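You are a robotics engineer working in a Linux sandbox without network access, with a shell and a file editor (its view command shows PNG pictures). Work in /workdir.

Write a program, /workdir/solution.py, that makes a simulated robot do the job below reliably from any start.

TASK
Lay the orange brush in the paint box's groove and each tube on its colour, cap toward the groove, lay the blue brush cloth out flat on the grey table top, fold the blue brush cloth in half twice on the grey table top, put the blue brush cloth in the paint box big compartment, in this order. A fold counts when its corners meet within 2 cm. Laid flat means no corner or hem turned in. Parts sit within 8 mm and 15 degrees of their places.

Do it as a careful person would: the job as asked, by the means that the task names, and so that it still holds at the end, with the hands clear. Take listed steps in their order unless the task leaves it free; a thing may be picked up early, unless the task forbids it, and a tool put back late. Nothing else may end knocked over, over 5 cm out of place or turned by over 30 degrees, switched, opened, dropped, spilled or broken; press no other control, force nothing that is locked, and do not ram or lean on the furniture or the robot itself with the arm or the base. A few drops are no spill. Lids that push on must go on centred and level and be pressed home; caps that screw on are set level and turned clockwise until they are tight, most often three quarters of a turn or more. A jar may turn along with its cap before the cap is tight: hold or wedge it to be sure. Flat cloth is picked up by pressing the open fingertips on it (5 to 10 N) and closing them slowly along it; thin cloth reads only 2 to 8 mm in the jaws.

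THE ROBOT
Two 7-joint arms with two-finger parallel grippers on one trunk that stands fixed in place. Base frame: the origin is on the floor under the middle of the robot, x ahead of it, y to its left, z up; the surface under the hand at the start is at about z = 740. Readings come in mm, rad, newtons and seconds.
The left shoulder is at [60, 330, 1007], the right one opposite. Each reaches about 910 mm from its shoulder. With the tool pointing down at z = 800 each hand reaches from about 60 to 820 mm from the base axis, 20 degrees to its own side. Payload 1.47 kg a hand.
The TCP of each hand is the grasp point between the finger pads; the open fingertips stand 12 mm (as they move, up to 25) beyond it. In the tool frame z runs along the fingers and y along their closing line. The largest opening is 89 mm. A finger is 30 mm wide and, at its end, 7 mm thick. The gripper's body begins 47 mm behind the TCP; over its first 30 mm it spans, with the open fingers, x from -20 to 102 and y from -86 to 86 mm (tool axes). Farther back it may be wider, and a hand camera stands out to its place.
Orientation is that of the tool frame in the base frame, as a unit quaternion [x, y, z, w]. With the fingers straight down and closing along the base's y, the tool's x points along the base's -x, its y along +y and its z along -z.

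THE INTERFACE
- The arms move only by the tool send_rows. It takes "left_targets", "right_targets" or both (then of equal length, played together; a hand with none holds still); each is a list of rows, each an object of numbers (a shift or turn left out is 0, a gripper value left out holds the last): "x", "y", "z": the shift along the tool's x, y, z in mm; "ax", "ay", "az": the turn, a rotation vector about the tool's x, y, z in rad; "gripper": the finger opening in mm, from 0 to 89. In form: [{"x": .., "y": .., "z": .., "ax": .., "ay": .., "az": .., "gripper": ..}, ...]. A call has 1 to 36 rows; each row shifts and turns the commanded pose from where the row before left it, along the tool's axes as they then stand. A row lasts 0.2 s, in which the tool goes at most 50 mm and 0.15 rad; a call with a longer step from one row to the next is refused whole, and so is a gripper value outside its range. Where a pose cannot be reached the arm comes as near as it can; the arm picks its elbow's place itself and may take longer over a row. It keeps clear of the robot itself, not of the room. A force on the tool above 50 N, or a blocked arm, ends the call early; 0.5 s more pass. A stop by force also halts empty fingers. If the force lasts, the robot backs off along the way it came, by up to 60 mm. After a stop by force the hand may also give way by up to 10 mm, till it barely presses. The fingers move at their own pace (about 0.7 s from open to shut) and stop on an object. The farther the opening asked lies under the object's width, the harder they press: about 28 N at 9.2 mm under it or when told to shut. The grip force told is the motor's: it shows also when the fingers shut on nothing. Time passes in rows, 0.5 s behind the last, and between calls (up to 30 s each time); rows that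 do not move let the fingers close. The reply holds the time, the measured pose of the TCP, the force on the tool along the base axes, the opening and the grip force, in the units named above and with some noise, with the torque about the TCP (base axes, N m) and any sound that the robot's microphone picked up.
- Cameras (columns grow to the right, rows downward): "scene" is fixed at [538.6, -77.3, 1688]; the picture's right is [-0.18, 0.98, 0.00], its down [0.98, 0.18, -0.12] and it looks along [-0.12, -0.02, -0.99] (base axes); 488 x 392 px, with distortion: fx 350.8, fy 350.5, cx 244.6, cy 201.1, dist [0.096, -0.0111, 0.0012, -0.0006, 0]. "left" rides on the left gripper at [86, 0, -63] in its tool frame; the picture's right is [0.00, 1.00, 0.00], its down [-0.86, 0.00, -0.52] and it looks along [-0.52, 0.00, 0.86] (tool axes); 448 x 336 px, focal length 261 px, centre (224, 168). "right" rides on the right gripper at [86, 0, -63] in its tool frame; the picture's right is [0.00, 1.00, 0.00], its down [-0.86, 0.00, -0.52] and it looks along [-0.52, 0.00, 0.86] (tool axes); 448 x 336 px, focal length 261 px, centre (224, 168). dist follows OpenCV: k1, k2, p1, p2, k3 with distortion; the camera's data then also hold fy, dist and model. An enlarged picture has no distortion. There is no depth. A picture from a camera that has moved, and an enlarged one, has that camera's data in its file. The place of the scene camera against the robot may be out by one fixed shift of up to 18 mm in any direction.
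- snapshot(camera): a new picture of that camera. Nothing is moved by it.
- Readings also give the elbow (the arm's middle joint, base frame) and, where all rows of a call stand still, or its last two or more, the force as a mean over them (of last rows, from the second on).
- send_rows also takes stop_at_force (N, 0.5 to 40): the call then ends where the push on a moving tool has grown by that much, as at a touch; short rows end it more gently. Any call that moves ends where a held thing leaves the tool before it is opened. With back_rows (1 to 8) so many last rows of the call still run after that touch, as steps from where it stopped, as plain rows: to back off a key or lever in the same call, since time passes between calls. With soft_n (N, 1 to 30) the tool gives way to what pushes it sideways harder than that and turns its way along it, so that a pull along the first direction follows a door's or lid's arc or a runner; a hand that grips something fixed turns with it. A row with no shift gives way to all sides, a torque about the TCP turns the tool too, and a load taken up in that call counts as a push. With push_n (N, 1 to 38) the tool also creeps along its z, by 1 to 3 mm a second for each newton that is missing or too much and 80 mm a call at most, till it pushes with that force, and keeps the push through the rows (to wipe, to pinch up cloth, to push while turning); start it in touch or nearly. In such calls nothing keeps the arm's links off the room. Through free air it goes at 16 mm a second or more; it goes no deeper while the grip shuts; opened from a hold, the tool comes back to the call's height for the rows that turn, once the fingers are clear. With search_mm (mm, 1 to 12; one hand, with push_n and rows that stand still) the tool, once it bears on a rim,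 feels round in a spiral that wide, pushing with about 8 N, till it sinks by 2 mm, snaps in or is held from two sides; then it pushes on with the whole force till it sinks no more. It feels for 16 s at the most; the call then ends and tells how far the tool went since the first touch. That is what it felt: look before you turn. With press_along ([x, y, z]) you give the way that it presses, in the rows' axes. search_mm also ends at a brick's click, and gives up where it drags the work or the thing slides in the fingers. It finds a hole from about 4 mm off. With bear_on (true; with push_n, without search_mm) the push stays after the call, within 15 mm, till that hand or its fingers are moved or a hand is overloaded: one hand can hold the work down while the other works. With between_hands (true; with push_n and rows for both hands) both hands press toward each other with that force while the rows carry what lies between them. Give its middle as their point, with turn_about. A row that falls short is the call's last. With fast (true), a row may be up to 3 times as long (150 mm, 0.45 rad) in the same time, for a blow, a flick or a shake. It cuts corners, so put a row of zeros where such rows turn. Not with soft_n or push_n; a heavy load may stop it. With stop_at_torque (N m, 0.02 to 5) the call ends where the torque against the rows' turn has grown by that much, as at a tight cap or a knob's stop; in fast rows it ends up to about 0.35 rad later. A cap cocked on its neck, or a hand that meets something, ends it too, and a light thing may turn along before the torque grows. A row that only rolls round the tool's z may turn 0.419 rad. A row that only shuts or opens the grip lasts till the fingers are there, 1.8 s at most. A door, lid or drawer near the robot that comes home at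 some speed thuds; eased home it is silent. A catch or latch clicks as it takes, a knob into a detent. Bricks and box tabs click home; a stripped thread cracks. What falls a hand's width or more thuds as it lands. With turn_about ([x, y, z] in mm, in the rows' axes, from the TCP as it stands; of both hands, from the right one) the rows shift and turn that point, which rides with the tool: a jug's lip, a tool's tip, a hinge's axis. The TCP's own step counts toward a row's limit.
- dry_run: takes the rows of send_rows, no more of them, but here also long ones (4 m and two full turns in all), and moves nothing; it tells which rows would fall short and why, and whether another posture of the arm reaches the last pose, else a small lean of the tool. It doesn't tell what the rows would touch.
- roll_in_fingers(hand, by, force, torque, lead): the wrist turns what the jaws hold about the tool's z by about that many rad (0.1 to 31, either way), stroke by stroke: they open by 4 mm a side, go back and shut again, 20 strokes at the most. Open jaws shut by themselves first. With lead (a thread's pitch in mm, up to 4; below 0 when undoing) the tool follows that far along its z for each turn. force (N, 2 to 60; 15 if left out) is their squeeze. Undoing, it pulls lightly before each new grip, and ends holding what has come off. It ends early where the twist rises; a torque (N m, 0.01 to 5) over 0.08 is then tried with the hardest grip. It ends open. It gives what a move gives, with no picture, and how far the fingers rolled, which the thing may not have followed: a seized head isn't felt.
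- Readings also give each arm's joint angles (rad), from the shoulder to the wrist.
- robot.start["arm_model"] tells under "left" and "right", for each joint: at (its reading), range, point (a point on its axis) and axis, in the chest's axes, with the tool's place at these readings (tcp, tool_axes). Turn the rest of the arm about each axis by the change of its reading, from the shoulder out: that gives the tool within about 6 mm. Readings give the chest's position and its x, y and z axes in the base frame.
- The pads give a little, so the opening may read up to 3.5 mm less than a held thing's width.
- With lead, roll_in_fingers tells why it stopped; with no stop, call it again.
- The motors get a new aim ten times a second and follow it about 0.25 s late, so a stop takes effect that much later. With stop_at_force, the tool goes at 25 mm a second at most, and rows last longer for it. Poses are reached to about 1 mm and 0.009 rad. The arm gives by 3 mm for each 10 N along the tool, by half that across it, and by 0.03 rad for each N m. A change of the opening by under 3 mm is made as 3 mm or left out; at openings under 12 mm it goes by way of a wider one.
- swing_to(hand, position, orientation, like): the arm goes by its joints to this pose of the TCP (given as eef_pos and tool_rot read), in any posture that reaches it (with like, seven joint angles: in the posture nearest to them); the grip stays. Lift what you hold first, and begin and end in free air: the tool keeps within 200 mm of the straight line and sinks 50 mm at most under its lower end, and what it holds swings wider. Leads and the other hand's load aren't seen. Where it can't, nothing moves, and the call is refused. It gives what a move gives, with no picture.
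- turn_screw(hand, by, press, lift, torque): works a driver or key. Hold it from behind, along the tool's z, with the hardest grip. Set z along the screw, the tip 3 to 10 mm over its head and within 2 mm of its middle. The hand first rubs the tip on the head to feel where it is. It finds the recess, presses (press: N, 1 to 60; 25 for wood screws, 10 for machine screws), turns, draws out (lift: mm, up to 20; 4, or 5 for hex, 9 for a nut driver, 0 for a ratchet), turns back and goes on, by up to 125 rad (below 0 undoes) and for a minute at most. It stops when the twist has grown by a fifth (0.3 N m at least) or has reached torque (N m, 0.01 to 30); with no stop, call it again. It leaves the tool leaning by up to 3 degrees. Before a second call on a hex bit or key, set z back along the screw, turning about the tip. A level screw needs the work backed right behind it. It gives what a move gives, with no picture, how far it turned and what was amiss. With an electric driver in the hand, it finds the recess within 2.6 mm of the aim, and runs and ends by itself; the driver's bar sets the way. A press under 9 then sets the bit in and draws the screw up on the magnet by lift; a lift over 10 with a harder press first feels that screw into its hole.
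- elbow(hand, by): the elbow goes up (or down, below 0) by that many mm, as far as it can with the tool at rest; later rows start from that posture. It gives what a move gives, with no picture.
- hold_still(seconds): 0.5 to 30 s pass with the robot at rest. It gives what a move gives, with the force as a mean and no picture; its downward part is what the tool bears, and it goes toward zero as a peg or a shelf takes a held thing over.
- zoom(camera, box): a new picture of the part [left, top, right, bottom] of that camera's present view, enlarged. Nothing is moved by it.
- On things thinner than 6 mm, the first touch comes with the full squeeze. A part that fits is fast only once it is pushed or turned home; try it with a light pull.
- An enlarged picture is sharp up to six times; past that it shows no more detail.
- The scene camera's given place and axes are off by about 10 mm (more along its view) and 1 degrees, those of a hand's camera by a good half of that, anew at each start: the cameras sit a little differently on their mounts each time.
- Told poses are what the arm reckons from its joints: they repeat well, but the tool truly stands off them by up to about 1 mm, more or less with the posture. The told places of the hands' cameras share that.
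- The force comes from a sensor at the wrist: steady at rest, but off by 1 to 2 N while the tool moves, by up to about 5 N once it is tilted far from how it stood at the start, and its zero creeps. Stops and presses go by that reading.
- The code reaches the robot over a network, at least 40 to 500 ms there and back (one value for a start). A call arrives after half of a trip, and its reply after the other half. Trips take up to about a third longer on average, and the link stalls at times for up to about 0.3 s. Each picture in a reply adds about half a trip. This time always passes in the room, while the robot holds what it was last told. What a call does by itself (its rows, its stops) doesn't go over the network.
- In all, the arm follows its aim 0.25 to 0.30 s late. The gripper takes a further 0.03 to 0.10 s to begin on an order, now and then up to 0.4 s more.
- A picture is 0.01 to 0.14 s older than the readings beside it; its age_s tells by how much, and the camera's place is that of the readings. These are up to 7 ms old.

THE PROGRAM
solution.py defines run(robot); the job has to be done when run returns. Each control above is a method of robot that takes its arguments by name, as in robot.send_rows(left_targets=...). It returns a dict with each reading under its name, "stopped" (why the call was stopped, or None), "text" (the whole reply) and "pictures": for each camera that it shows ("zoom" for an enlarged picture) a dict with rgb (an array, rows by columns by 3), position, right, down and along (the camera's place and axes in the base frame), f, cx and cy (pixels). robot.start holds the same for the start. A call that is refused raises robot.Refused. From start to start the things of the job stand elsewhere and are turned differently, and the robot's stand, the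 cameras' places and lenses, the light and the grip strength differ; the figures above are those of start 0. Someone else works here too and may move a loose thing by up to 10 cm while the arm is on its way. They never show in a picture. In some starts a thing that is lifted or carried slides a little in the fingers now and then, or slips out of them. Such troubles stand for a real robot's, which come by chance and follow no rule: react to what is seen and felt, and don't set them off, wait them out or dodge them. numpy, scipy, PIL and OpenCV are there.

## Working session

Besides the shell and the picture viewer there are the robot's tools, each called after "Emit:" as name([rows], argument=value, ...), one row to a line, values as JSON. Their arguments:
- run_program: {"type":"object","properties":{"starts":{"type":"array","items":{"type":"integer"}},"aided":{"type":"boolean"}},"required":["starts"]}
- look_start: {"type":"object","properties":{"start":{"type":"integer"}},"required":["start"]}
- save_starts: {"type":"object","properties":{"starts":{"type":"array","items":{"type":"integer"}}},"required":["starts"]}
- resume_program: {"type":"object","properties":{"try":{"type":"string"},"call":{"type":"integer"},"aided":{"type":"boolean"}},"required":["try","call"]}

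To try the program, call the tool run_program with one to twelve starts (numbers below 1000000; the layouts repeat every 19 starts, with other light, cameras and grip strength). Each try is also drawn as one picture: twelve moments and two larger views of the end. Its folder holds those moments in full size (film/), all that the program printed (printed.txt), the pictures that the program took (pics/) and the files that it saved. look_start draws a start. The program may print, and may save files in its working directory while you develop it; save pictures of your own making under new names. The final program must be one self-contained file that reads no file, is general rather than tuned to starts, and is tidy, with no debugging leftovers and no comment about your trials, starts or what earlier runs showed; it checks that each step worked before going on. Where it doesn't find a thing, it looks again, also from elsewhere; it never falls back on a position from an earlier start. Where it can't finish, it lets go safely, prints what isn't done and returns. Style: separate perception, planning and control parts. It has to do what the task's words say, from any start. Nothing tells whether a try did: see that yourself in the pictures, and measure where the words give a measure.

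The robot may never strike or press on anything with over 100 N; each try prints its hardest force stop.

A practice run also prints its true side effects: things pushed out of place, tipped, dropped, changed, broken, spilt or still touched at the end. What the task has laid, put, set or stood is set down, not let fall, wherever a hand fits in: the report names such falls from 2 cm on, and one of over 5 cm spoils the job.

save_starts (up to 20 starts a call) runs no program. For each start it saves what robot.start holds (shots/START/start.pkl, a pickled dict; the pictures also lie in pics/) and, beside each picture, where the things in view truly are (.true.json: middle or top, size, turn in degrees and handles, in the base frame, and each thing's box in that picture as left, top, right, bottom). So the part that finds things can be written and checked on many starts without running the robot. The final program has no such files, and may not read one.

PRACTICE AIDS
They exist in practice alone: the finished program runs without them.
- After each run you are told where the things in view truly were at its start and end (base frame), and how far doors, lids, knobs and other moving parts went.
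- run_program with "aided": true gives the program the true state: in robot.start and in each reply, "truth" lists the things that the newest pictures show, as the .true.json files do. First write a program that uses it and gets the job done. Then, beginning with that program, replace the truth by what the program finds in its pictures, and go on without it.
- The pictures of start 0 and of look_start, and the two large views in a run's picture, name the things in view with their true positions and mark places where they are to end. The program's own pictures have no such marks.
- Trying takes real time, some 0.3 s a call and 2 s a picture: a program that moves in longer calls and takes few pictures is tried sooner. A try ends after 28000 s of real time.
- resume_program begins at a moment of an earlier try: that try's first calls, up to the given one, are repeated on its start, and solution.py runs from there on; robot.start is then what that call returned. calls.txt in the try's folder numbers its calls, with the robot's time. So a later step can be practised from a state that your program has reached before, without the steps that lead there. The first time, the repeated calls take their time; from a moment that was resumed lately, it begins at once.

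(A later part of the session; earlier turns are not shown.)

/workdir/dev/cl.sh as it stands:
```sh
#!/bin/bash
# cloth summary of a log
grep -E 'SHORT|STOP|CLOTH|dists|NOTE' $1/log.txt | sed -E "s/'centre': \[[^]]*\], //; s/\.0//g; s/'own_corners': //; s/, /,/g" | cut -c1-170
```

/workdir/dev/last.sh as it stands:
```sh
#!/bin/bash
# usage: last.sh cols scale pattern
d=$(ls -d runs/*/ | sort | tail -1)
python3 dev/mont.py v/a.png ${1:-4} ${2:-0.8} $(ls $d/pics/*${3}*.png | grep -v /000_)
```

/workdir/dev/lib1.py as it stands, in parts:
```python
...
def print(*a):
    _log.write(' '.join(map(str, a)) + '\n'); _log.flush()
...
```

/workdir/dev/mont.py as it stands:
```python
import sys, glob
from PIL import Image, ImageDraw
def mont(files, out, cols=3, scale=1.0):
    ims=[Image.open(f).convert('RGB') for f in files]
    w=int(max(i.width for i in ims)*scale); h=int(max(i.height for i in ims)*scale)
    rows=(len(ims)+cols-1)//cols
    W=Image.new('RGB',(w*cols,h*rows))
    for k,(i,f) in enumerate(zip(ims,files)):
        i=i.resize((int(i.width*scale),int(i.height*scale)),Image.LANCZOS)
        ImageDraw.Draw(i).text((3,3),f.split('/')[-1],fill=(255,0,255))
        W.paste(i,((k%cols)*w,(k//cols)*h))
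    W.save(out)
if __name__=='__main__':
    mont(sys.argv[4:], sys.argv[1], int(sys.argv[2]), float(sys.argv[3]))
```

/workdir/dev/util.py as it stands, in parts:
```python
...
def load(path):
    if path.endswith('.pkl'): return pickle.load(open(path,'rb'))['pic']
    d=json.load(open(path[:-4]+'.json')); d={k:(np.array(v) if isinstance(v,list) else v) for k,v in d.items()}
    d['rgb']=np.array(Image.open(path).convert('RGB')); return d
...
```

```bash
cd /workdir; dev/cl.sh runs/009_start3; dev/last.sh 4 0.8 zoom
```

```text
[1] CLOTH mid {'top_z': 833,[[505,62,817],[508,-239,816],[623,-240,741],[619,62,741]],'lies_open': 0.55}
NOTE [[573,62,747],[572,-237,746],[623,-240,741],[620,62,741]] [578.9  42.7 771.6]
NOTE [[601,59,761],[601,-236,761],[623,-240,741],[619,62,741]] [587.5  42.4 771.3]
NOTE [[610,58,757],[611,-235,752],[623,-240,741],[619,62,741]] [597.3  42.7 772.1]
NOTE [[610,58,757],[611,-235,752],[623,-240,741],[619,62,741]] [615.1  42.4 775. ]
NOTE [[614,58,752],[612,-235,751],[623,-240,741],[619,62,741]] [631.1  42.6 774.5]
NOTE [[613,58,754],[611,-235,752],[623,-240,741],[619,62,741]] [645.9  43.  774.9]
NOTE [[613,58,752],[611,-235,752],[623,-240,741],[619,62,741]] [606.9  42.2 805.1]
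[19] CLOTH later {'top_z': 759,[[613,58,752],[611,-235,752],[623,-240,741],[619,62,741]],'lies_open': 0.53}
```

View /workdir/v/a.png

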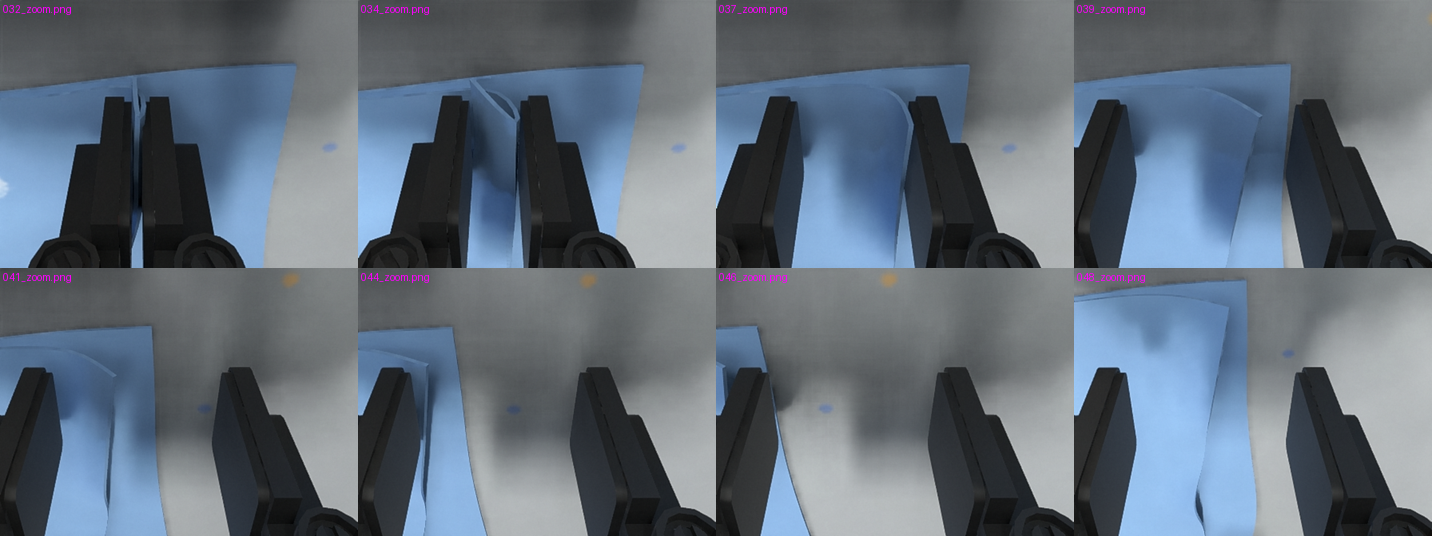

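```bash
cd /workdir; grep -E '^\[(14|15|16|18|26|27|28|29|30|31)\]' runs/008_start15/log.txt | sed 's/q=.*//' | cut -c1-200; grep -E '^\[(14|28|29)\]' runs/008_start13/log.txt | sed 's/q=.*//' | cut -c1-200;  python3 dev/mont.py v/a.png 4 0.7 $(ls runs/008_start{15,13,8}/pics/*_{right,left}.png | grep -v 000_ | sort | grep right) $(ls runs/008_start15/pics/*scene.png | sed -n '7,8p')
```

```text
[14] t=37.5 l [300.1, -7.8, 766.5] psi=269 tilt=1 F=[-0.1, 0.0, 0.2] o=54.0 
[14] t=37.5 r [298.3, -271.9, 765.8] psi=-91 tilt=0 F=[0.2, 0.2, 0.1] o=54.0 
[15] t=46.1 l [301.7, -9.6, 766.1] psi=269 tilt=0 F=[0.3, 0.3, 8.0] o=6.0 
[15] t=46.1 r [300.3, -270.9, 766.7] psi=-91 tilt=0 F=[0.5, -0.5, 6.0] o=6.0 
[16] t=47.7 l [299.9, -8.2, 777.6] psi=269 tilt=0 F=[-0.2, 0.2, 0.1] o=2.4 
[16] t=47.7 r [297.6, -271.6, 777.7] psi=-91 tilt=0 F=[-0.2, 0.0, 0.2] o=2.4 
[18] t=52.2 l [506.4, -18.2, 842.3] psi=269 tilt=0 F=[-0.3, 0.1, -0.4] o=2.4 
[18] t=52.2 r [500.8, -280.8, 843.1] psi=-91 tilt=0 F=[-0.1, 0.0, 0.0] o=2.4 
[26] t=66.9 r [523.0, -274.6, 859.5] psi=-182 tilt=0 F=[0.1, -0.2, 0.1] o=58.8 
[27] t=69.2 r [523.5, -273.7, 764.8] psi=-182 tilt=0 F=[-0.3, 0.0, 0.2] o=58.8 
[28] t=74.1 r [526.6, -273.4, 767.1] psi=-182 tilt=1 F=[-0.8, 0.9, 7.4] o=12.0 
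[29] t=75.1 r [524.3, -274.0, 777.5] psi=-182 tilt=0 F=[-0.3, 0.1, 0.0] o=11.6 
[30] CLOTH held {'centre': [529.0, -172.0, 745.0], 'top_z': 786.0, 'own_corners': [[616.0, -26.0, 743.0], [562.0, -293.0, 786.0], [599.0, -321.0, 741.0], [619.0, -21.0, 741.0]], 'lies_open': 0.5}
[31] t=78.8 r [534.0, -121.0, 832.5] psi=-182 tilt=0 F=[0.0, -0.3, 0.0] o=11.6 
[14] t=37.7 l [296.6, -6.0, 767.5] psi=270 tilt=0 F=[-0.3, 0.2, 0.1] o=49.2 
[14] t=37.7 r [295.3, -274.6, 767.6] psi=-90 tilt=0 F=[0.2, -0.1, 0.1] o=49.2 
[28] t=73.3 r [539.4, -272.9, 767.0] psi=-180 tilt=1 F=[0.6, 1.9, 5.8] o=8.4 
[29] t=74.3 r [537.3, -274.2, 777.9] psi=-180 tilt=0 F=[0.2, 0.2, -0.1] o=8.4 
```

View /workdir/v/a.png

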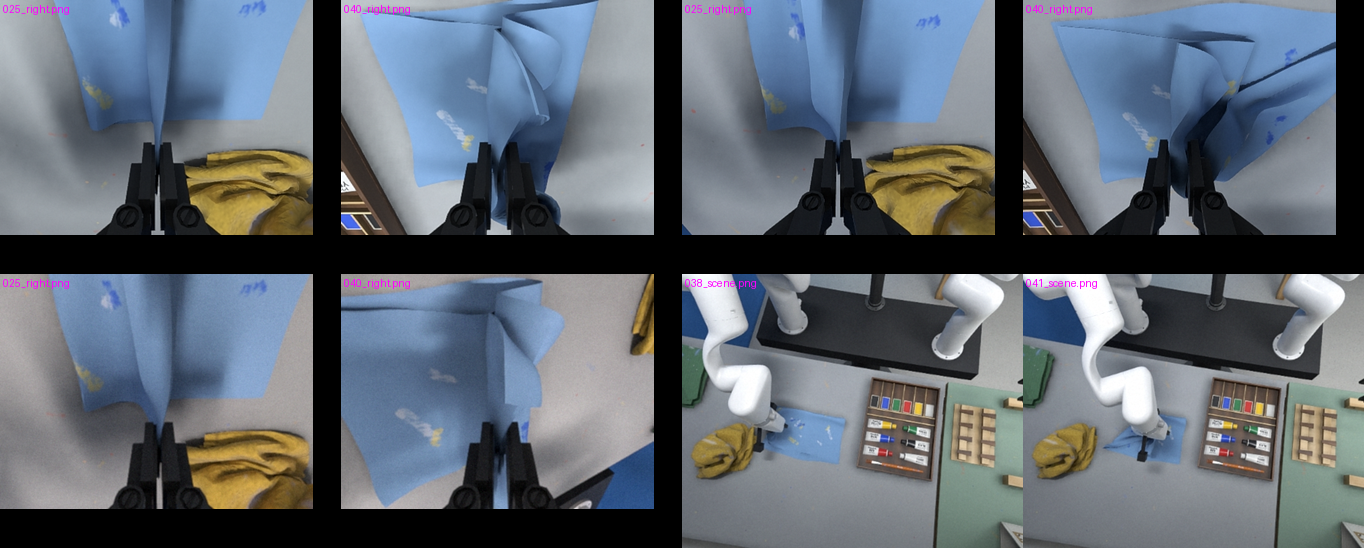

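```bash
cd /workdir && ls -la . dev runs && cat dev/lib1.py
```

```text
.:
total 48
drwxr-xr-x  8 agent agent  4096 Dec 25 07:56 .
drwxr-xr-x 22 root  root   4096 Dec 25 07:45 ..
drwxr-xr-x  2 agent agent  4096 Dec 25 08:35 dev
drwxr-xr-x  2 agent agent  4096 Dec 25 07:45 pics
drwxr-xr-x 28 agent agent  4096 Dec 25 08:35 runs
drwxr-xr-x 21 agent agent  4096 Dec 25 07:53 shots
-rw-r--r--  1 agent agent 14249 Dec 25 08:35 solution.py
drwxr-xr-x  3 agent agent  4096 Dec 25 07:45 start0
drwxr-xr-x  2 agent agent  4096 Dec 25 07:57 v

dev:
total 80
drwxr-xr-x 2 agent agent  4096 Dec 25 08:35 .
drwxr-xr-x 8 agent agent  4096 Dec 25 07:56 ..
-rwxr-xr-x 1 agent agent   178 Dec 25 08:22 cl.sh
-rw-r--r-- 1 agent agent   664 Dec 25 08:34 clv.py
-rw-r--r-- 1 agent agent   924 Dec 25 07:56 e1.py
-rw-r--r-- 1 agent agent   936 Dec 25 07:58 e2.py
-rw-r--r-- 1 agent agent  1254 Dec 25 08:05 e3.py
-rw-r--r-- 1 agent agent   435 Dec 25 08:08 e4.py
-rw-r--r-- 1 agent agent  2085 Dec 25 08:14 e5.py
-rw-r--r-- 1 agent agent  1986 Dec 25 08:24 e6.py
-rw-r--r-- 1 agent agent   746 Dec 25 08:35 e7.py
-rwxr-xr-x 1 agent agent   171 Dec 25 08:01 last.sh
-rw-r--r-- 1 agent agent  4097 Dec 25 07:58 lib0.py
-rw-r--r-- 1 agent agent 13503 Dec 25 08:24 lib1.py
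-rw-r--r-- 1 agent agent   653 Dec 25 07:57 mont.py
-rw-r--r-- 1 agent agent  1560 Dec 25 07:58 util.py

runs:
total 112
drwxr-xr-x 28 agent agent 4096 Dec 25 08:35 .
drwxr-xr-x  8 agent agent 4096 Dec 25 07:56 ..
drwxr-xr-x  3 agent agent 4096 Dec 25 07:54 002_start1
drwxr-xr-x  4 agent agent 4096 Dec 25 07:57 003_start3
drwxr-xr-x  4 agent agent 4096 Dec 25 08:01 004_start0
drwxr-xr-x  4 agent agent 4096 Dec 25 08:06 005_start0
drwxr-xr-x  4 agent agent 4096 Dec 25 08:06 005_start13
drwxr-xr-x  4 agent agent 4096 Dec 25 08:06 005_start18
drwxr-xr-x  4 agent agent 4096 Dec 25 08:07 005_start8
drwxr-xr-x  4 agent agent 4096 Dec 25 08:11 006_start0
drwxr-xr-x  4 agent agent 4096 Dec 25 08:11 006_start13
drwxr-xr-x  4 agent agent 4096 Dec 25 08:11 006_start15
drwxr-xr-x  4 agent agent 4096 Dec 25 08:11 006_start18
drwxr-xr-x  4 agent agent 4096 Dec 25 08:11 006_start3
drwxr-xr-x  4 agent agent 4096 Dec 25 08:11 006_start8
drwxr-xr-x  4 agent agent 4096 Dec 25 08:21 007_start0
drwxr-xr-x  4 agent agent 4096 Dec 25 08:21 007_start13
drwxr-xr-x  4 agent agent 4096 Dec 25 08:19 007_start18
drwxr-xr-x  4 agent agent 4096 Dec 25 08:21 007_start8
drwxr-xr-x  4 agent agent 4096 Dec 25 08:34 008_start0
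drwxr-xr-x  4 agent agent 4096 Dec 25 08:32 008_start13
drwxr-xr-x  4 agent agent 4096 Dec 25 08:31 008_start15
drwxr-xr-x  4 agent agent 4096 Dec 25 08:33 008_start18
drwxr-xr-x  4 agent agent 4096 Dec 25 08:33 008_start2
drwxr-xr-x  4 agent agent 4096 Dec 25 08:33 008_start3
drwxr-xr-x  4 agent agent 4096 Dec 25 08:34 008_start4
drwxr-xr-x  4 agent agent 4096 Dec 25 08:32 008_start8
drwxr-xr-x  4 agent agent 4096 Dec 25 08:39 009_start3
import math, pickle, time
import numpy as np
import cv2
from scipy.spatial.transform import Rotation as Rot
PI = math.pi
SHOULDER = {'left': np.array([60., 330., 1007.]), 'right': np.array([60., -330., 1007.])}
SIDE = {'left': 1, 'right': -1}
def unit(v):
    v = np.asarray(v, float); return v / (np.linalg.norm(v) + 1e-12)
def hd(a): return np.array([math.cos(a), math.sin(a)])
def ang(v): return math.atan2(v[1], v[0])
def at(xy, z): return np.array([xy[0], xy[1], z], float)
def tiltR(t): return Rot.from_rotvec([t[1], -t[0], 0]).as_matrix()
class Pose:
    def __init__(s, p, psi, tilt=(0, 0), g=None):
        s.p = np.array(p, float); s.psi = float(psi); s.tilt = np.array(tilt, float); s.g = g
    @property
    def R(s):
        c, n = math.cos(s.psi), math.sin(s.psi)
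        return tiltR(s.tilt) @ np.array([[-c, -n, 0], [-n, c, 0], [0, 0, -1.0]])
    def but(s, p=None, d=(0, 0, 0), psi=None, tilt=None, g=None, z=None):
        q = (s.p if p is None else np.array(p, float)) + d
        if z is not None: q[2] = z
        return Pose(q, s.psi if psi is None else psi, s.tilt if tilt is None else tilt, g)
def reach_tilt(h, p, lim=632):
    v = np.array(p[:2]) - SHOULDER[h][:2]; r = np.linalg.norm(v)
    for t in np.arange(0, 1.0, 0.02):
        if math.hypot(r - 247 * math.sin(t) - 76 * math.cos(t), p[2] + 247 * math.cos(t) - 76 * math.sin(t) - 1007) < lim: break
    return v / r * t
def span(a, b, step, turn=0.13):
    return max(np.linalg.norm(b.p - a.p) / step, (abs(b.psi - a.psi) + np.linalg.norm(b.tilt - a.tilt)) / turn)
def mix(a, b, u): return Pose(a.p + (b.p - a.p) * u, a.psi + (b.psi - a.psi) * u, a.tilt + (b.tilt - a.tilt) * u, b.g)
class Bot:
    def __init__(s, robot):
        s.r = robot; s.last = robot.start; s.n = 0; s.dt = 0; s.truth = robot.start.get('truth')
        s.cmd = {h: s.pose(h) for h in SIDE}
    def pos(s, h): return np.array(s.last[h + '_eef_pos'], float)
    def pose(s, h):
        R = Rot.from_quat(s.last[h + '_tool_rot']).as_matrix(); p = s.pos(h)
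        tilt = unit(R[:2, 2]) * math.acos(min(1, -R[2, 2]))
        y = (tiltR(tilt).T @ R)[:, 1]; a = math.atan2(-y[0], y[1])
        g = ang(p - SHOULDER[h]) + SIDE[h] * (PI + s.last[h + '_joint angles'][6])
        return Pose(p, a + 2 * PI * round((g - a) / 2 / PI), tilt)
    def call(s, name, **kw):
        t = time.time(); r = getattr(s.r, name)(**kw)
        if 'left_eef_pos' in r: s.last = r
        s.n += 1; s.dt = time.time() - t
        return r
    def rows(s, a, poses):
        out = []
        for b in poses:
            d = a.R.T @ (b.p - a.p); w = Rot.from_matrix(a.R.T @ b.R).as_rotvec()
            row = dict(zip(('x', 'y', 'z', 'ax', 'ay', 'az'), map(float, np.r_[d, w])))
            if b.g is not None: row['gripper'] = float(b.g)
            out.append(row); a = b
        return out
    def move(s, ways, step=45, **kw):
        ways = {h: (w if isinstance(w, list) else [w]) for h, w in ways.items()}
        cur = {h: s.cmd[h] for h in ways}; path = {h: [] for h in ways}
        for k in range(len(next(iter(ways.values())))):
            n = max(1, math.ceil(max(span(cur[h], ways[h][k], step) for h in ways) - 1e-6))
            for h in ways:
                path[h] += [mix(cur[h], ways[h][k], (i + 1) / n) for i in range(n)]; cur[h] = ways[h][k]
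        rows = {h: s.rows(s.cmd[h], path[h]) for h in ways}; n = len(next(iter(rows.values())))
        size = math.ceil(n / math.ceil(n / 36))
        for k in range(0, n, size):
            r = s.call('send_rows', **{h + '_targets': v[k:k + size] for h, v in rows.items()}, **kw)
            if 'short' in r['text']: print('   SHORT', [l for l in r['text'].split('\n') if 'short' in l])
            if r['stopped']: print('   STOP', r['stopped'][:110]); break
        for h in ways:
            m = s.pose(h)
            ok = not r['stopped'] and not kw and np.linalg.norm(m.p - cur[h].p) < 2.5 and np.abs(m.R - cur[h].R).max() < 0.02
            s.cmd[h] = cur[h].but() if ok else m
            s.say(h)
        return r
    def go(s, h, w, step=45, **kw): return s.move({h: w}, step, **kw)
    def say(s, h):
        L = s.last; m = s.pose(h)
        print(f"[{s.n}] t={L['time_s']} {h[0]} {L[h+'_eef_pos']} psi={math.degrees(m.psi):.0f} tilt={math.degrees(np.linalg.norm(m.tilt)):.0f} F={L[h+'_wrist_force']} o={L[h+'_opening']} q={np.round(L[h+'_joint angles'],1).tolist()} dt={s.dt:.0f}")
    def snap(s, cam, box=None, tag=''):
        r = s.call('zoom', camera=cam, box=box) if box is not None else s.call('snapshot', camera=cam)
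        pic = r['pictures']['zoom' if box is not None else cam]
        pickle.dump(dict(pic=pic, truth=r.get('truth')), open(f'p{s.n:03d}_{cam}_{tag}.pkl', 'wb'))
        s.truth = r.get('truth')
        return pic
    def thing(s, name):
        for x in s.truth or []:
            if x['name'] == name: return x
    def cloth(s, tag='', cam='scene'):
        s.snap(cam, tag=tag); c = s.thing('blue brush cloth')
        print(f'[{s.n}] CLOTH', tag, c and {k: c[k] for k in c if k not in ('name', 'box', 'corners')}); return c
    def grip(s, hands, gs, **kw):
        r = s.call('send_rows', **{h + '_targets': [dict(gripper=float(g)) for g in gs] for h in hands}, **kw)
        if r['stopped']: print('   STOP', r['stopped'][:110])
        for h in hands:
            if kw: s.cmd[h] = s.pose(h)
            s.say(h)
    def pinch(s, hands, w, f=7, n=8):
        s.grip(hands, [w] * 5 + list(np.linspace(w, 0, n + 1)[1:]) + [0, 0], push_n=f)
    def lift(s, hands, dz=10):
        s.move({h: s.cmd[h].but(d=(0, 0, dz)) for h in hands}, 8)
def yaw_for(h, p, psi, mod=2 * PI, near=None):
    al = ang(np.array(p[:2]) - SHOULDER[h][:2]); mid = al + SIDE[h] * PI
    c = [psi + k * mod for k in range(-6, 7) if abs(psi + k * mod - mid) < PI - 0.25] or [psi + mod * round((mid - psi) / mod)]
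    return min(c, key=lambda a: abs(a - (mid if near is None else near)))
def tipz(w): return 12 + math.sqrt(55**2 - (w / 2 - 9)**2) - 42.04
def near_corners(c):
    C = np.array(c['own_corners']); o = np.argsort(C[:, 0]); n = C[o[:2]]; f = C[o[2:]]
    n = n[np.argsort(-n[:, 1])]; f = f[np.argsort(-f[:, 1])]
    return n[0], n[1], f[0], f[1]
_log = open('log.txt', 'w')
def print(*a):
    _log.write(' '.join(map(str, a)) + '\n'); _log.flush()
BOTH = ['left', 'right']
def rp(h, xy, z, psi, g=None, lim=636): return Pose(at(xy, z), psi, reach_tilt(h, at(xy, z), lim), g)
def slide_off(b):
    c = b.thing('blue brush cloth'); NL, NR, FL, FR = near_corners(c)
    S = {}
    for h, N, F, O in (('left', NL, FL, NR), ('right', NR, FR, NL)):
        S[h] = (N + (F - N) * (685 - N[0]) / (F[0] - N[0]) + unit(O - N) * 45)[:2]
    dy = np.clip(c['centre'][1] - 60, -100, 90) - c['centre'][1]
    D = {'left': np.array([670 - NL[0], dy]), 'right': np.array([665 - NR[0], dy])}
    psi = {'left': 1.5 * PI - 0.5, 'right': -1.5 * PI + 0.9}
    psi = {'left': PI, 'right': -PI+0.4}
    b.move({h: [Pose([450, SIDE[h] * 250 + 50, 980], psi[h], g=0), rp(h, S[h], 850, psi[h])] for h in BOTH})
    b.move({h: rp(h, S[h], 769, psi[h]) for h in BOTH}, 25)
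    b.grip(BOTH, [0] * 4, push_n=5)
    E = {h: rp(h, S[h] + D[h], 0, psi[h]) for h in BOTH}
    for h in BOTH:
        E[h] = rp(h, S[h] + D[h], 765, psi[h]); t = np.linalg.norm(E[h].tilt)
        E[h].p[2] = 740 + 24.3 * math.cos(t) + 15 * math.sin(t) - 1
    b.move(E, 12, push_n=5)
    b.move({h: [rp(h, E[h].p[:2] - [10, 0], 860, psi[h]), Pose([420, SIDE[h] * 400 + 50, 1000], psi[h])] for h in BOTH})
    return b.cloth('slid')
def corner_pinch(b, corners, mode, w, cu, cv, f=7, n=8, snap=True):
    P = {}
    for h, (N, u, v) in corners.items():
        u, v = unit(u[:2]), unit(v[:2]); cl = {'u': u, 'v': v, 'd': unit(u + v)}[mode]
        xy = N[:2] + u * cu + v * cv
        psi = yaw_for(h, xy, ang(cl) - PI / 2, PI, near=SIDE[h] * 1.3 * PI)
        P[h] = rp(h, xy, 744 + tipz(w), psi, w, 644)
    b.move({h: rp(h, P[h].p[:2], 850, P[h].psi, w) for h in P}); b.move(P, 25)
    if snap: [b.snap(h, [112, 130, 336, 298]) for h in P]
    b.pinch(list(P), w, f, n)
    if snap: [b.snap(h, [112, 130, 336, 298]) for h in P]
    b.lift(list(P), 30)
    if snap: [b.snap(h, [112, 130, 336, 298]) for h in P]
    return all(b.last[h + '_opening'] > 0.5 for h in P)
def press_pose(h, xy, psi, dz=0.0, g=None):
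    P = rp(h, xy, 765, psi, g); t = np.linalg.norm(P.tilt)
    P.p[2] = 740 + 24.3 * math.cos(t) + 13 * math.sin(t) + dz
    P.p[:2] -= P.R[:2, 2] * 24.3
    return P
def slide(b, tracks, psi, f=5, step=14):
    H = list(tracks)
    b.move({h: rp(h, tracks[h][0], 850, psi[h], 0) for h in H})
    b.move({h: press_pose(h, tracks[h][0], psi[h], 4) for h in H}, 25)
    b.grip(H, [0] * 4, push_n=f)
    dz = {h: b.cmd[h].p[2] - press_pose(h, tracks[h][0], psi[h]).p[2] for h in H}
    b.move({h: [press_pose(h, xy, psi[h], dz[h]) for xy in tracks[h][1:]] for h in H}, step, push_n=f)
    b.move({h: rp(h, b.cmd[h].p[:2], 850, psi[h]) for h in H}, 30)
def park(b, psi=None):
    b.move({h: Pose([330, SIDE[h] * 480 + (0 if h == 'left' else -100), 1000], b.cmd[h].psi) for h in BOTH})
def bez(pts, n):
    pts = np.array(pts, float); k = len(pts) - 1
    return [sum(math.comb(k, i) * t**i * (1 - t)**(k - i) * pts[i] for i in range(k + 1)) for t in np.linspace(0, 1, n)]
def edge_pinch(b, pts, v, bite=40, w=60, f=7, near=None, snap=False):
    P = {}
    for h, e in pts.items():
        xy = e[:2] + v * (bite - w / 2)
        psi = yaw_for(h, xy, ang(v) - PI / 2, PI, near=(near or {'left': 1.5 * PI, 'right': -0.5 * PI})[h])
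        P[h] = rp(h, xy, 745 + tipz(w), psi, w, 644)
    b.move({h: rp(h, P[h].p[:2], 860, P[h].psi, w) for h in P}); b.move(P, 25)
    b.pinch(list(P), w, f, 8)
    if snap: [b.snap(h, [112, 130, 336, 298]) for h in P]
    b.lift(list(P), 15)
    return all(b.last[h + '_opening'] > 0.5 for h in P)
def fold_over(b, ends, v, height=110, lean=0.0, w=60, zend=771, out=(0, 70), snap=True, step=16):
    H = list(ends); ways = {}
    for h in H:
        s = b.cmd[h].p[:2].copy(); e = np.array(ends[h][:2]); ways[h] = []
        for u, k in ((0.12, 0.42), (0.3, 0.85), (0.5, 1), (0.7, 0.75), (0.88, 0.3), (1, 0)):
            xy = s + (e - s) * u; z = zend + k * height
            P = rp(h, xy, z, b.cmd[h].psi, None, 644); P.tilt = P.tilt - v * lean * u
            P.p = at(xy, z - 24.3) - P.R[:, 2] * 24.3 + [0, 0, 7 * math.sin(lean * u)]
            ways[h].append(P)
    b.move(ways, step)
    if snap: [b.snap(h) for h in H]
    b.grip(H, np.linspace(12, w, 4))
    if snap: [b.snap(h) for h in H]
    b.move({h: b.cmd[h].but(d=at(v * out[0], out[1])) for h in H}, 15)
    if snap: [b.snap(h) for h in H]
def report(c):
    C = np.array(c['own_corners']); 
    print('   dists', {f'{i}{j}': round(float(np.linalg.norm(C[i] - C[j]))) for i in range(4) for j in range(i + 1, 4)})
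def fold2(b, H, pick, goal, v, bite, height=110, lean=0.0, w=50, zend=771, sweep=35, step=16, near=None, snap=False):
    """pick: hem points; goal(c) gives the points where they are to land."""
    if not edge_pinch(b, pick, v, bite, w, near=near):
        print('NOTE pinch failed'); return False
    print('NOTE openings', [b.last[h + '_opening'] for h in H])
    def way(ends, us):
        ways = {}
        for h in H:
            ways[h] = []
            for u, k in us:
                xy = S[h] + (ends[h] - v * bite - S[h]) * u; z = zend + k * height
                P = rp(h, xy, z, b.cmd[h].psi, None, 644); P.tilt = P.tilt - v * lean * u
                P.p = at(xy, z - 24.3) - P.R[:, 2] * 24.3 + [0, 0, 7 * math.sin(lean * u)]
                ways[h].append(P)
        return ways
    S = {h: b.cmd[h].p[:2].copy() for h in H}
    b.move(way(goal(b.cloth('held')), ((0.12, 0.42), (0.3, 0.85), (0.5, 1), (0.75, 0.65))), step)
    if snap: [b.snap(h) for h in H]
    b.move(way(goal(b.cloth('mid')), ((0.9, 0.25), (1, 0))), step)
    b.move({h: [b.cmd[h].but(d=at(v * 3, 0), g=14), b.cmd[h].but(d=at(v * 12, 0), g=30), b.cmd[h].but(d=at(v * 22, 1), g=45), b.cmd[h].but(d=at(v * (22 + sweep * 0.5), 4)), b.cmd[h].but(d=at(v * (22 + sweep), 25)), b.cmd[h].but(d=at(v * (22 + sweep), 90))] for h in H}, 12)
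    return True
def own(c): return np.array(c['own_corners'])[:, :2]
def lay_flat(b):
    y0 = b.thing('paint box big compartment')['top'][1]; yc = y0 - 320
    c = slide_off(b); NL, NR, FL, FR = near_corners(c)
    u = unit(NR - NL)[:2]; v = np.array([-u[1], u[0]])
    L, R = NL[:2] + 22 * u + 20 * v, NR[:2] - 22 * u + 20 * v; m = (L + R) / 2; half = np.linalg.norm(L - R) / 2
    mid = bez([m, [m[0], yc - 10], [m[0], yc - 10], [m[0] - 60, yc]], 5) + [np.array([300, yc])]
    a0 = ang(-u); n = len(mid)
    side = [hd(a0 + (PI / 2 - a0) * k / (n - 1)) * (half + (129 - half) * k / (n - 1)) for k in range(n)]
    slide(b, {'left': [p + s for p, s in zip(mid, side)], 'right': [p - s for p, s in zip(mid, side)]}, {'left': 1.5 * PI-0.5, 'right': -0.5 * PI}, step=20)
    return y0, b.cloth('flat')
def first_fold(b, c, bite):
    C = own(c); iNL, iNR, iFL, iFR = [int(np.argmin(np.linalg.norm(C - p[:2], axis=1))) for p in near_corners(c)]
    u = unit(C[iNR] - C[iNL]); v = unit(C[iFL] + C[iFR] - C[iNL] - C[iNR])
    def goal(c):
        C = own(c); u2 = unit(C[iFR] - C[iFL]); half = np.linalg.norm((b.pos('left') - b.pos('right'))[:2]) / 2; m = (C[iFL] + C[iFR]) / 2
        return {'left': m - u2 * half, 'right': m + u2 * half}
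    ok = fold2(b, BOTH, {'left': C[iNL] + 18 * u, 'right': C[iNR] - 18 * u}, goal, v, bite, w=bite + 9, snap=True)
    return ok, [iNL, iFL], [iNR, iFR], v
```

```bash
cd /workdir && cat dev/e6.py && cat dev/e7.py && cat dev/util.py dev/mont.py dev/last.sh dev/cl.sh dev/clv.py
```

```text
def run(robot):
    b = Bot(robot)
    var, bite = {422: ('rot2', 40), 376: ('one', 40), 501: ('lean', 40), 419: ('rot1', 45), 384: ('rot2', 45), 462: ('one', 45), 409: ('lean', 36), 531: ('rot2', 36)}[int(b.pos('left')[0])]
    print('NOTE', var, bite)
    y0, c = lay_flat(b)
    ok, iL, iR, v = first_fold(b, c, bite)
    if not ok: return
    park(b); c = b.cloth('fold1'); report(c); C = own(c)
    L, R = C[iL].mean(0), C[iR].mean(0); u = unit(L - R); v = np.array([u[1], -u[0]]); mid = (L + R) / 2 - v * 88
    if var in ('one', 'lean'):
        ok = fold2(b, ['right'], {'right': R - v * 80}, lambda c: {'right': own(c)[iL].mean(0) - v * 80}, u, bite + 4, height=90, lean=0.6 * (var == 'lean'), w=bite + 14, near={'right': -PI}, zend=774, snap=True)
    else:
        end = np.array([440, y0 - 270]); a0 = ang(v); T = np.linspace(0, 1, 7)
        cen = [mid + (end - mid) * [t, t**3] for t in T]; A = [a0 + (PI / 2 - a0) * t for t in T]
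        if var == 'rot2':
            arm = [hd(a) * 55 + hd(a + PI / 2) * 95 for a in A]
            slide(b, {'left': [p + s for p, s in zip(cen, arm)], 'right': [p - s * [0.9, 0.9] for p, s in zip(cen, arm)]}, {'left': 1.5 * PI - 0.5, 'right': -1.3 * PI})
        else:
            h = 'right'; b.go(h, Pose(at(mid, 850), a0 - PI, g=85)); b.go(h, Pose(at(mid, 760), a0 - PI), 20); b.grip([h], [85] * 4, push_n=6)
            b.go(h, [Pose(at(p, b.cmd[h].p[2]), a - PI) for p, a in zip(cen, A)], 14, push_n=6); b.lift([h], 20); b.go(h, b.cmd[h].but(z=850))
        park(b); c = b.cloth('turned'); report(c); C = own(c)
        L, R = C[iL].mean(0), C[iR].mean(0); u = unit(R - L); v = np.array([-u[1], u[0]])
        ok = fold2(b, BOTH, {'left': L - v * 17, 'right': L - v * 150}, lambda c: {'left': own(c)[iR].mean(0) - v * 17, 'right': own(c)[iR].mean(0) - v * 150}, u, bite + 4, height=90, w=bite + 14, near={'left': 1.5 * PI, 'right': -1.5 * PI}, zend=774, snap=True)
    if not ok: return
    park(b); c = b.cloth('fold2'); report(c)
def run(robot):
    b = Bot(robot); v = np.array([1., 0]); Z = [132, 130, 372, 310]
    c = b.cloth('mid'); C = own(c); bite = 45
    half = np.linalg.norm((b.pos('left') - b.pos('right'))[:2]) / 2; m = (C[2] + C[3]) / 2 - v * bite
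    b.move({h: Pose(at(m + [0, SIDE[h] * half], 771), b.cmd[h].psi) for h in BOTH}, 16)
    b.snap('left', Z)
    for d, g in ((at(v * 3, 0), 14), (at(v * 9, 0), 30), (at(v * 10, 1), 45), (at(v * 17, 3), None), (at(v * 17, 0), None), (at(v * 15, 0), None), (at(v * -40, 30), None)):
        b.move({h: b.cmd[h].but(d=d, g=g) for h in BOTH}, 12)
        b.snap('left', Z); c = b.thing('blue brush cloth'); print('NOTE', c['own_corners'], b.pos('left'))
    b.call('hold_still', seconds=5); b.cloth('later', 'left')
import numpy as np, cv2, json, pickle
from PIL import Image
def load(path):
    if path.endswith('.pkl'): return pickle.load(open(path,'rb'))['pic']
    d=json.load(open(path[:-4]+'.json')); d={k:(np.array(v) if isinstance(v,list) else v) for k,v in d.items()}
    d['rgb']=np.array(Image.open(path).convert('RGB')); return d
def proj(p,P):
    d=np.asarray(P,float)-p['position']; z=d@p['along']; x=d@p['right']/z; y=d@p['down']/z
    if 'dist' in p:
        k1,k2,p1,p2,k3=p['dist']; r=x*x+y*y; k=1+r*(k1+r*(k2+r*k3))
        x,y=x*k+2*p1*x*y+p2*(r+2*x*x), y*k+p1*(r+2*y*y)+2*p2*x*y
    return np.stack([p['cx']+p['f']*x,p['cy']+p.get('fy',p['f'])*y],-1)
def ortho(p,x0,x1,y0,y1,z,res=1.0,grid=50):
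    # picture: up = +x, left = +y
    xs=np.arange(x1,x0,-res); ys=np.arange(y1,y0,-res)
    P=np.stack(np.broadcast_arrays(xs[:,None],ys[None,:],z),-1)
    uv=proj(p,P).astype(np.float32)-0.5
    im=cv2.remap(p['rgb'],uv[...,0],uv[...,1],cv2.INTER_CUBIC)
    if grid:
        for x in range(int(np.ceil(x0/grid))*grid,int(x1),grid):
            r=int(round((x1-x)/res)); cv2.line(im,(0,r),(8,r),(255,0,255),1); cv2.putText(im,str(x),(9,r+4),0,0.35,(255,0,255))
            for y in range(int(np.ceil(y0/grid))*grid,int(y1),grid):
                cv2.circle(im,(int(round((y1-y)/res)),r),1,(255,0,255),-1)
        for y in range(int(np.ceil(y0/grid))*grid,int(y1),grid):
            c=int(round((y1-y)/res)); cv2.line(im,(c,0),(c,8),(255,0,255),1); cv2.putText(im,str(y),(c-10,20),0,0.35,(255,0,255))
    return im
def save(im,f): Image.fromarray(im).save(f)
import sys, glob
from PIL import Image, ImageDraw
def mont(files, out, cols=3, scale=1.0):
    ims=[Image.open(f).convert('RGB') for f in files]
    w=int(max(i.width for i in ims)*scale); h=int(max(i.height for i in ims)*scale)
    rows=(len(ims)+cols-1)//cols
    W=Image.new('RGB',(w*cols,h*rows))
    for k,(i,f) in enumerate(zip(ims,files)):
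        i=i.resize((int(i.width*scale),int(i.height*scale)),Image.LANCZOS)
        ImageDraw.Draw(i).text((3,3),f.split('/')[-1],fill=(255,0,255))
        W.paste(i,((k%cols)*w,(k//cols)*h))
    W.save(out)
if __name__=='__main__':
    mont(sys.argv[4:], sys.argv[1], int(sys.argv[2]), float(sys.argv[3]))
#!/bin/bash
# usage: last.sh cols scale pattern
d=$(ls -d runs/*/ | sort | tail -1)
python3 dev/mont.py v/a.png ${1:-4} ${2:-0.8} $(ls $d/pics/*${3}*.png | grep -v /000_)
#!/bin/bash
# cloth summary of a log
grep -E 'SHORT|STOP|CLOTH|dists|NOTE' $1/log.txt | sed -E "s/'centre': \[[^]]*\], //; s/\.0//g; s/'own_corners': //; s/, /,/g" | cut -c1-170
import sys,glob,re; sys.path.insert(0,'dev')
from util import *
ims=[]
pat=sys.argv[1]; cols=int(sys.argv[2])
for d in sys.argv[3:]:
    for f in sorted(glob.glob(d+'/p*_scene_*.pkl')):
        if not re.search(pat,f): continue
        D=pickle.load(open(f,'rb')); c=[t for t in D['truth'] if t['name']=='blue brush cloth'][0]['centre']
        im=ortho(D['pic'],c[0]-190,c[0]+190,c[1]-190,c[1]+190,741,1.6,0); cv2.putText(im,d.split('start')[-1]+' '+f.split('/')[-1][:-4].replace('scene_',''),(3,12),0,0.4,(255,255,0)); ims.append(im)
while len(ims)%cols: ims.append(ims[0]*0)
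save(np.vstack([np.hstack(ims[i:i+cols]) for i in range(0,len(ims),cols)]),'v/a.png')
```

View /workdir/start0/pics/000_scene.png

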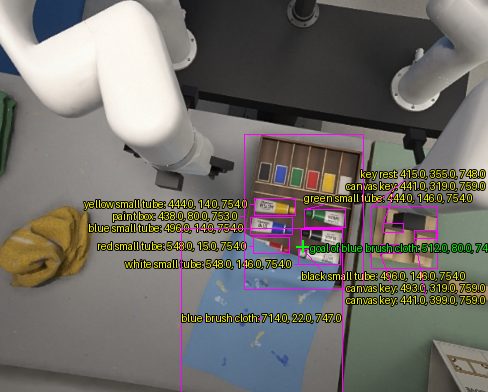

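```bash
cd /workdir && ls shots/0/pics && python3 -c "
import json
for t in json.load(open('shots/0/pics/000_scene.true.json')): print(t)
" ; ls runs/009_start3 runs/009_start3/pics | head -60; cat runs/009_start3/log.txt | cut -c1-260
```

```text
000_left.json
000_left.png
000_left.true.json
000_right.json
000_right.png
000_right.true.json
000_scene.json
000_scene.png
000_scene.true.json
time_s
things
runs/009_start3:
calls.txt
film
film.png
log.txt
p001_scene_mid.pkl
p003_left_.pkl
p005_left_.pkl
p007_left_.pkl
p009_left_.pkl
p011_left_.pkl
p013_left_.pkl
p015_left_.pkl
p017_left_.pkl
p019_left_later.pkl
pics
printed.txt
solution.py

runs/009_start3/pics:
029_scene.json
029_scene.png
030_scene.json
030_scene.png
032_zoom.json
032_zoom.png
034_zoom.json
034_zoom.png
037_zoom.json
037_zoom.png
039_zoom.json
039_zoom.png
041_zoom.json
041_zoom.png
044_zoom.json
044_zoom.png
046_zoom.json
046_zoom.png
048_zoom.json
048_zoom.png
051_left.json
051_left.png
[1] CLOTH mid {'centre': [513.0, -93.0, 758.0], 'top_z': 833.0, 'own_corners': [[505.0, 62.0, 817.0], [508.0, -239.0, 816.0], [623.0, -240.0, 741.0], [619.0, 62.0, 741.0]], 'lies_open': 0.55}
[2] t=57.2 l [575.9, 41.7, 771.9] psi=270 tilt=0 F=[0.3, 0.0, 0.3] o=2.7 q=[0.8, 0.7, -0.3, 1.7, 0.3, 0.8, 1.9] dt=10
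[2] t=57.2 r [575.5, -220.0, 770.8] psi=-90 tilt=0 F=[-0.2, 0.1, 0.6] o=2.3 q=[0.0, 0.5, 0.2, 2.0, -0.2, 0.7, -1.3] dt=10
[4] t=59.2 l [578.9, 42.7, 771.6] psi=270 tilt=0 F=[0.0, -0.1, 0.0] o=13.7 q=[0.8, 0.7, -0.3, 1.7, 0.3, 0.8, 1.9] dt=7
[4] t=59.2 r [578.2, -221.0, 770.5] psi=-90 tilt=0 F=[-0.3, 0.2, 0.1] o=13.7 q=[0.0, 0.5, 0.2, 2.0, -0.2, 0.7, -1.3] dt=7
NOTE [[573.0, 62.0, 747.0], [572.0, -237.0, 746.0], [623.0, -240.0, 741.0], [620.0, 62.0, 741.0]] [578.9  42.7 771.6]
[6] t=61.1 l [587.5, 42.4, 771.3] psi=270 tilt=0 F=[0.0, 0.0, -0.1] o=29.6 q=[0.7, 0.7, -0.3, 1.7, 0.3, 0.8, 1.9] dt=5
[6] t=61.1 r [587.6, -221.1, 770.6] psi=-90 tilt=0 F=[-0.2, 0.1, 0.1] o=29.6 q=[0.0, 0.5, 0.2, 2.0, -0.2, 0.7, -1.3] dt=5
NOTE [[601.0, 59.0, 761.0], [601.0, -236.0, 761.0], [623.0, -240.0, 741.0], [619.0, 62.0, 741.0]] [587.5  42.4 771.3]
[8] t=63.1 l [597.3, 42.7, 772.1] psi=270 tilt=0 F=[0.0, -0.1, 0.0] o=44.8 q=[0.7, 0.7, -0.3, 1.6, 0.3, 0.8, 1.9] dt=5
[8] t=63.1 r [597.0, -221.0, 771.7] psi=-90 tilt=0 F=[-0.2, 0.1, 0.2] o=44.5 q=[0.0, 0.5, 0.2, 1.9, -0.2, 0.7, -1.3] dt=5
NOTE [[610.0, 58.0, 757.0], [611.0, -235.0, 752.0], [623.0, -240.0, 741.0], [619.0, 62.0, 741.0]] [597.3  42.7 772.1]
[10] t=64.7 l [615.1, 42.4, 775.0] psi=270 tilt=0 F=[-0.2, 0.1, -0.1] o=44.8 q=[0.7, 0.8, -0.3, 1.5, 0.3, 0.9, 1.9] dt=3
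[10] t=64.7 r [614.4, -220.6, 774.3] psi=-90 tilt=0 F=[-0.3, 0.3, 0.1] o=44.5 q=[0.0, 0.6, 0.2, 1.8, -0.2, 0.7, -1.3] dt=3
NOTE [[610.0, 58.0, 757.0], [611.0, -235.0, 752.0], [623.0, -240.0, 741.0], [619.0, 62.0, 741.0]] [615.1  42.4 775. ]
[12] t=66.4 l [631.1, 42.6, 774.5] psi=270 tilt=0 F=[0.2, -0.2, 0.0] o=44.8 q=[0.7, 0.8, -0.3, 1.4, 0.3, 0.9, 1.9] dt=4
[12] t=66.4 r [631.0, -220.6, 773.9] psi=-90 tilt=0 F=[0.0, 0.1, 0.0] o=44.5 q=[0.0, 0.6, 0.2, 1.8, -0.2, 0.8, -1.3] dt=4
NOTE [[614.0, 58.0, 752.0], [612.0, -235.0, 751.0], [623.0, -240.0, 741.0], [619.0, 62.0, 741.0]] [631.1  42.6 774.5]
[14] t=68.0 l [645.9, 43.0, 774.9] psi=270 tilt=0 F=[-0.1, -0.2, 0.1] o=44.8 q=[0.7, 0.9, -0.3, 1.3, 0.3, 1.0, 1.9] dt=4
[14] t=68.0 r [646.0, -220.1, 774.8] psi=-90 tilt=0 F=[-0.2, 0.2, 0.1] o=44.5 q=[0.0, 0.7, 0.2, 1.7, -0.2, 0.8, -1.3] dt=4
NOTE [[613.0, 58.0, 754.0], [611.0, -235.0, 752.0], [623.0, -240.0, 741.0], [619.0, 62.0, 741.0]] [645.9  43.  774.9]
[16] t=70.3 l [606.9, 42.2, 805.1] psi=270 tilt=0 F=[0.1, -0.1, 0.1] o=44.8 q=[0.7, 0.7, -0.3, 1.6, 0.2, 0.9, 1.9] dt=5
[16] t=70.3 r [606.0, -220.9, 804.7] psi=-90 tilt=0 F=[-0.1, 0.2, 0.3] o=44.5 q=[0.0, 0.5, 0.2, 1.9, -0.1, 0.8, -1.3] dt=5
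NOTE [[613.0, 58.0, 752.0], [611.0, -235.0, 752.0], [623.0, -240.0, 741.0], [619.0, 62.0, 741.0]] [606.9  42.2 805.1]
[19] CLOTH later {'centre': [532.0, -93.0, 743.0], 'top_z': 759.0, 'own_corners': [[613.0, 58.0, 752.0], [611.0, -235.0, 752.0], [623.0, -240.0, 741.0], [619.0, 62.0, 741.0]], 'lies_open': 0.53}
```

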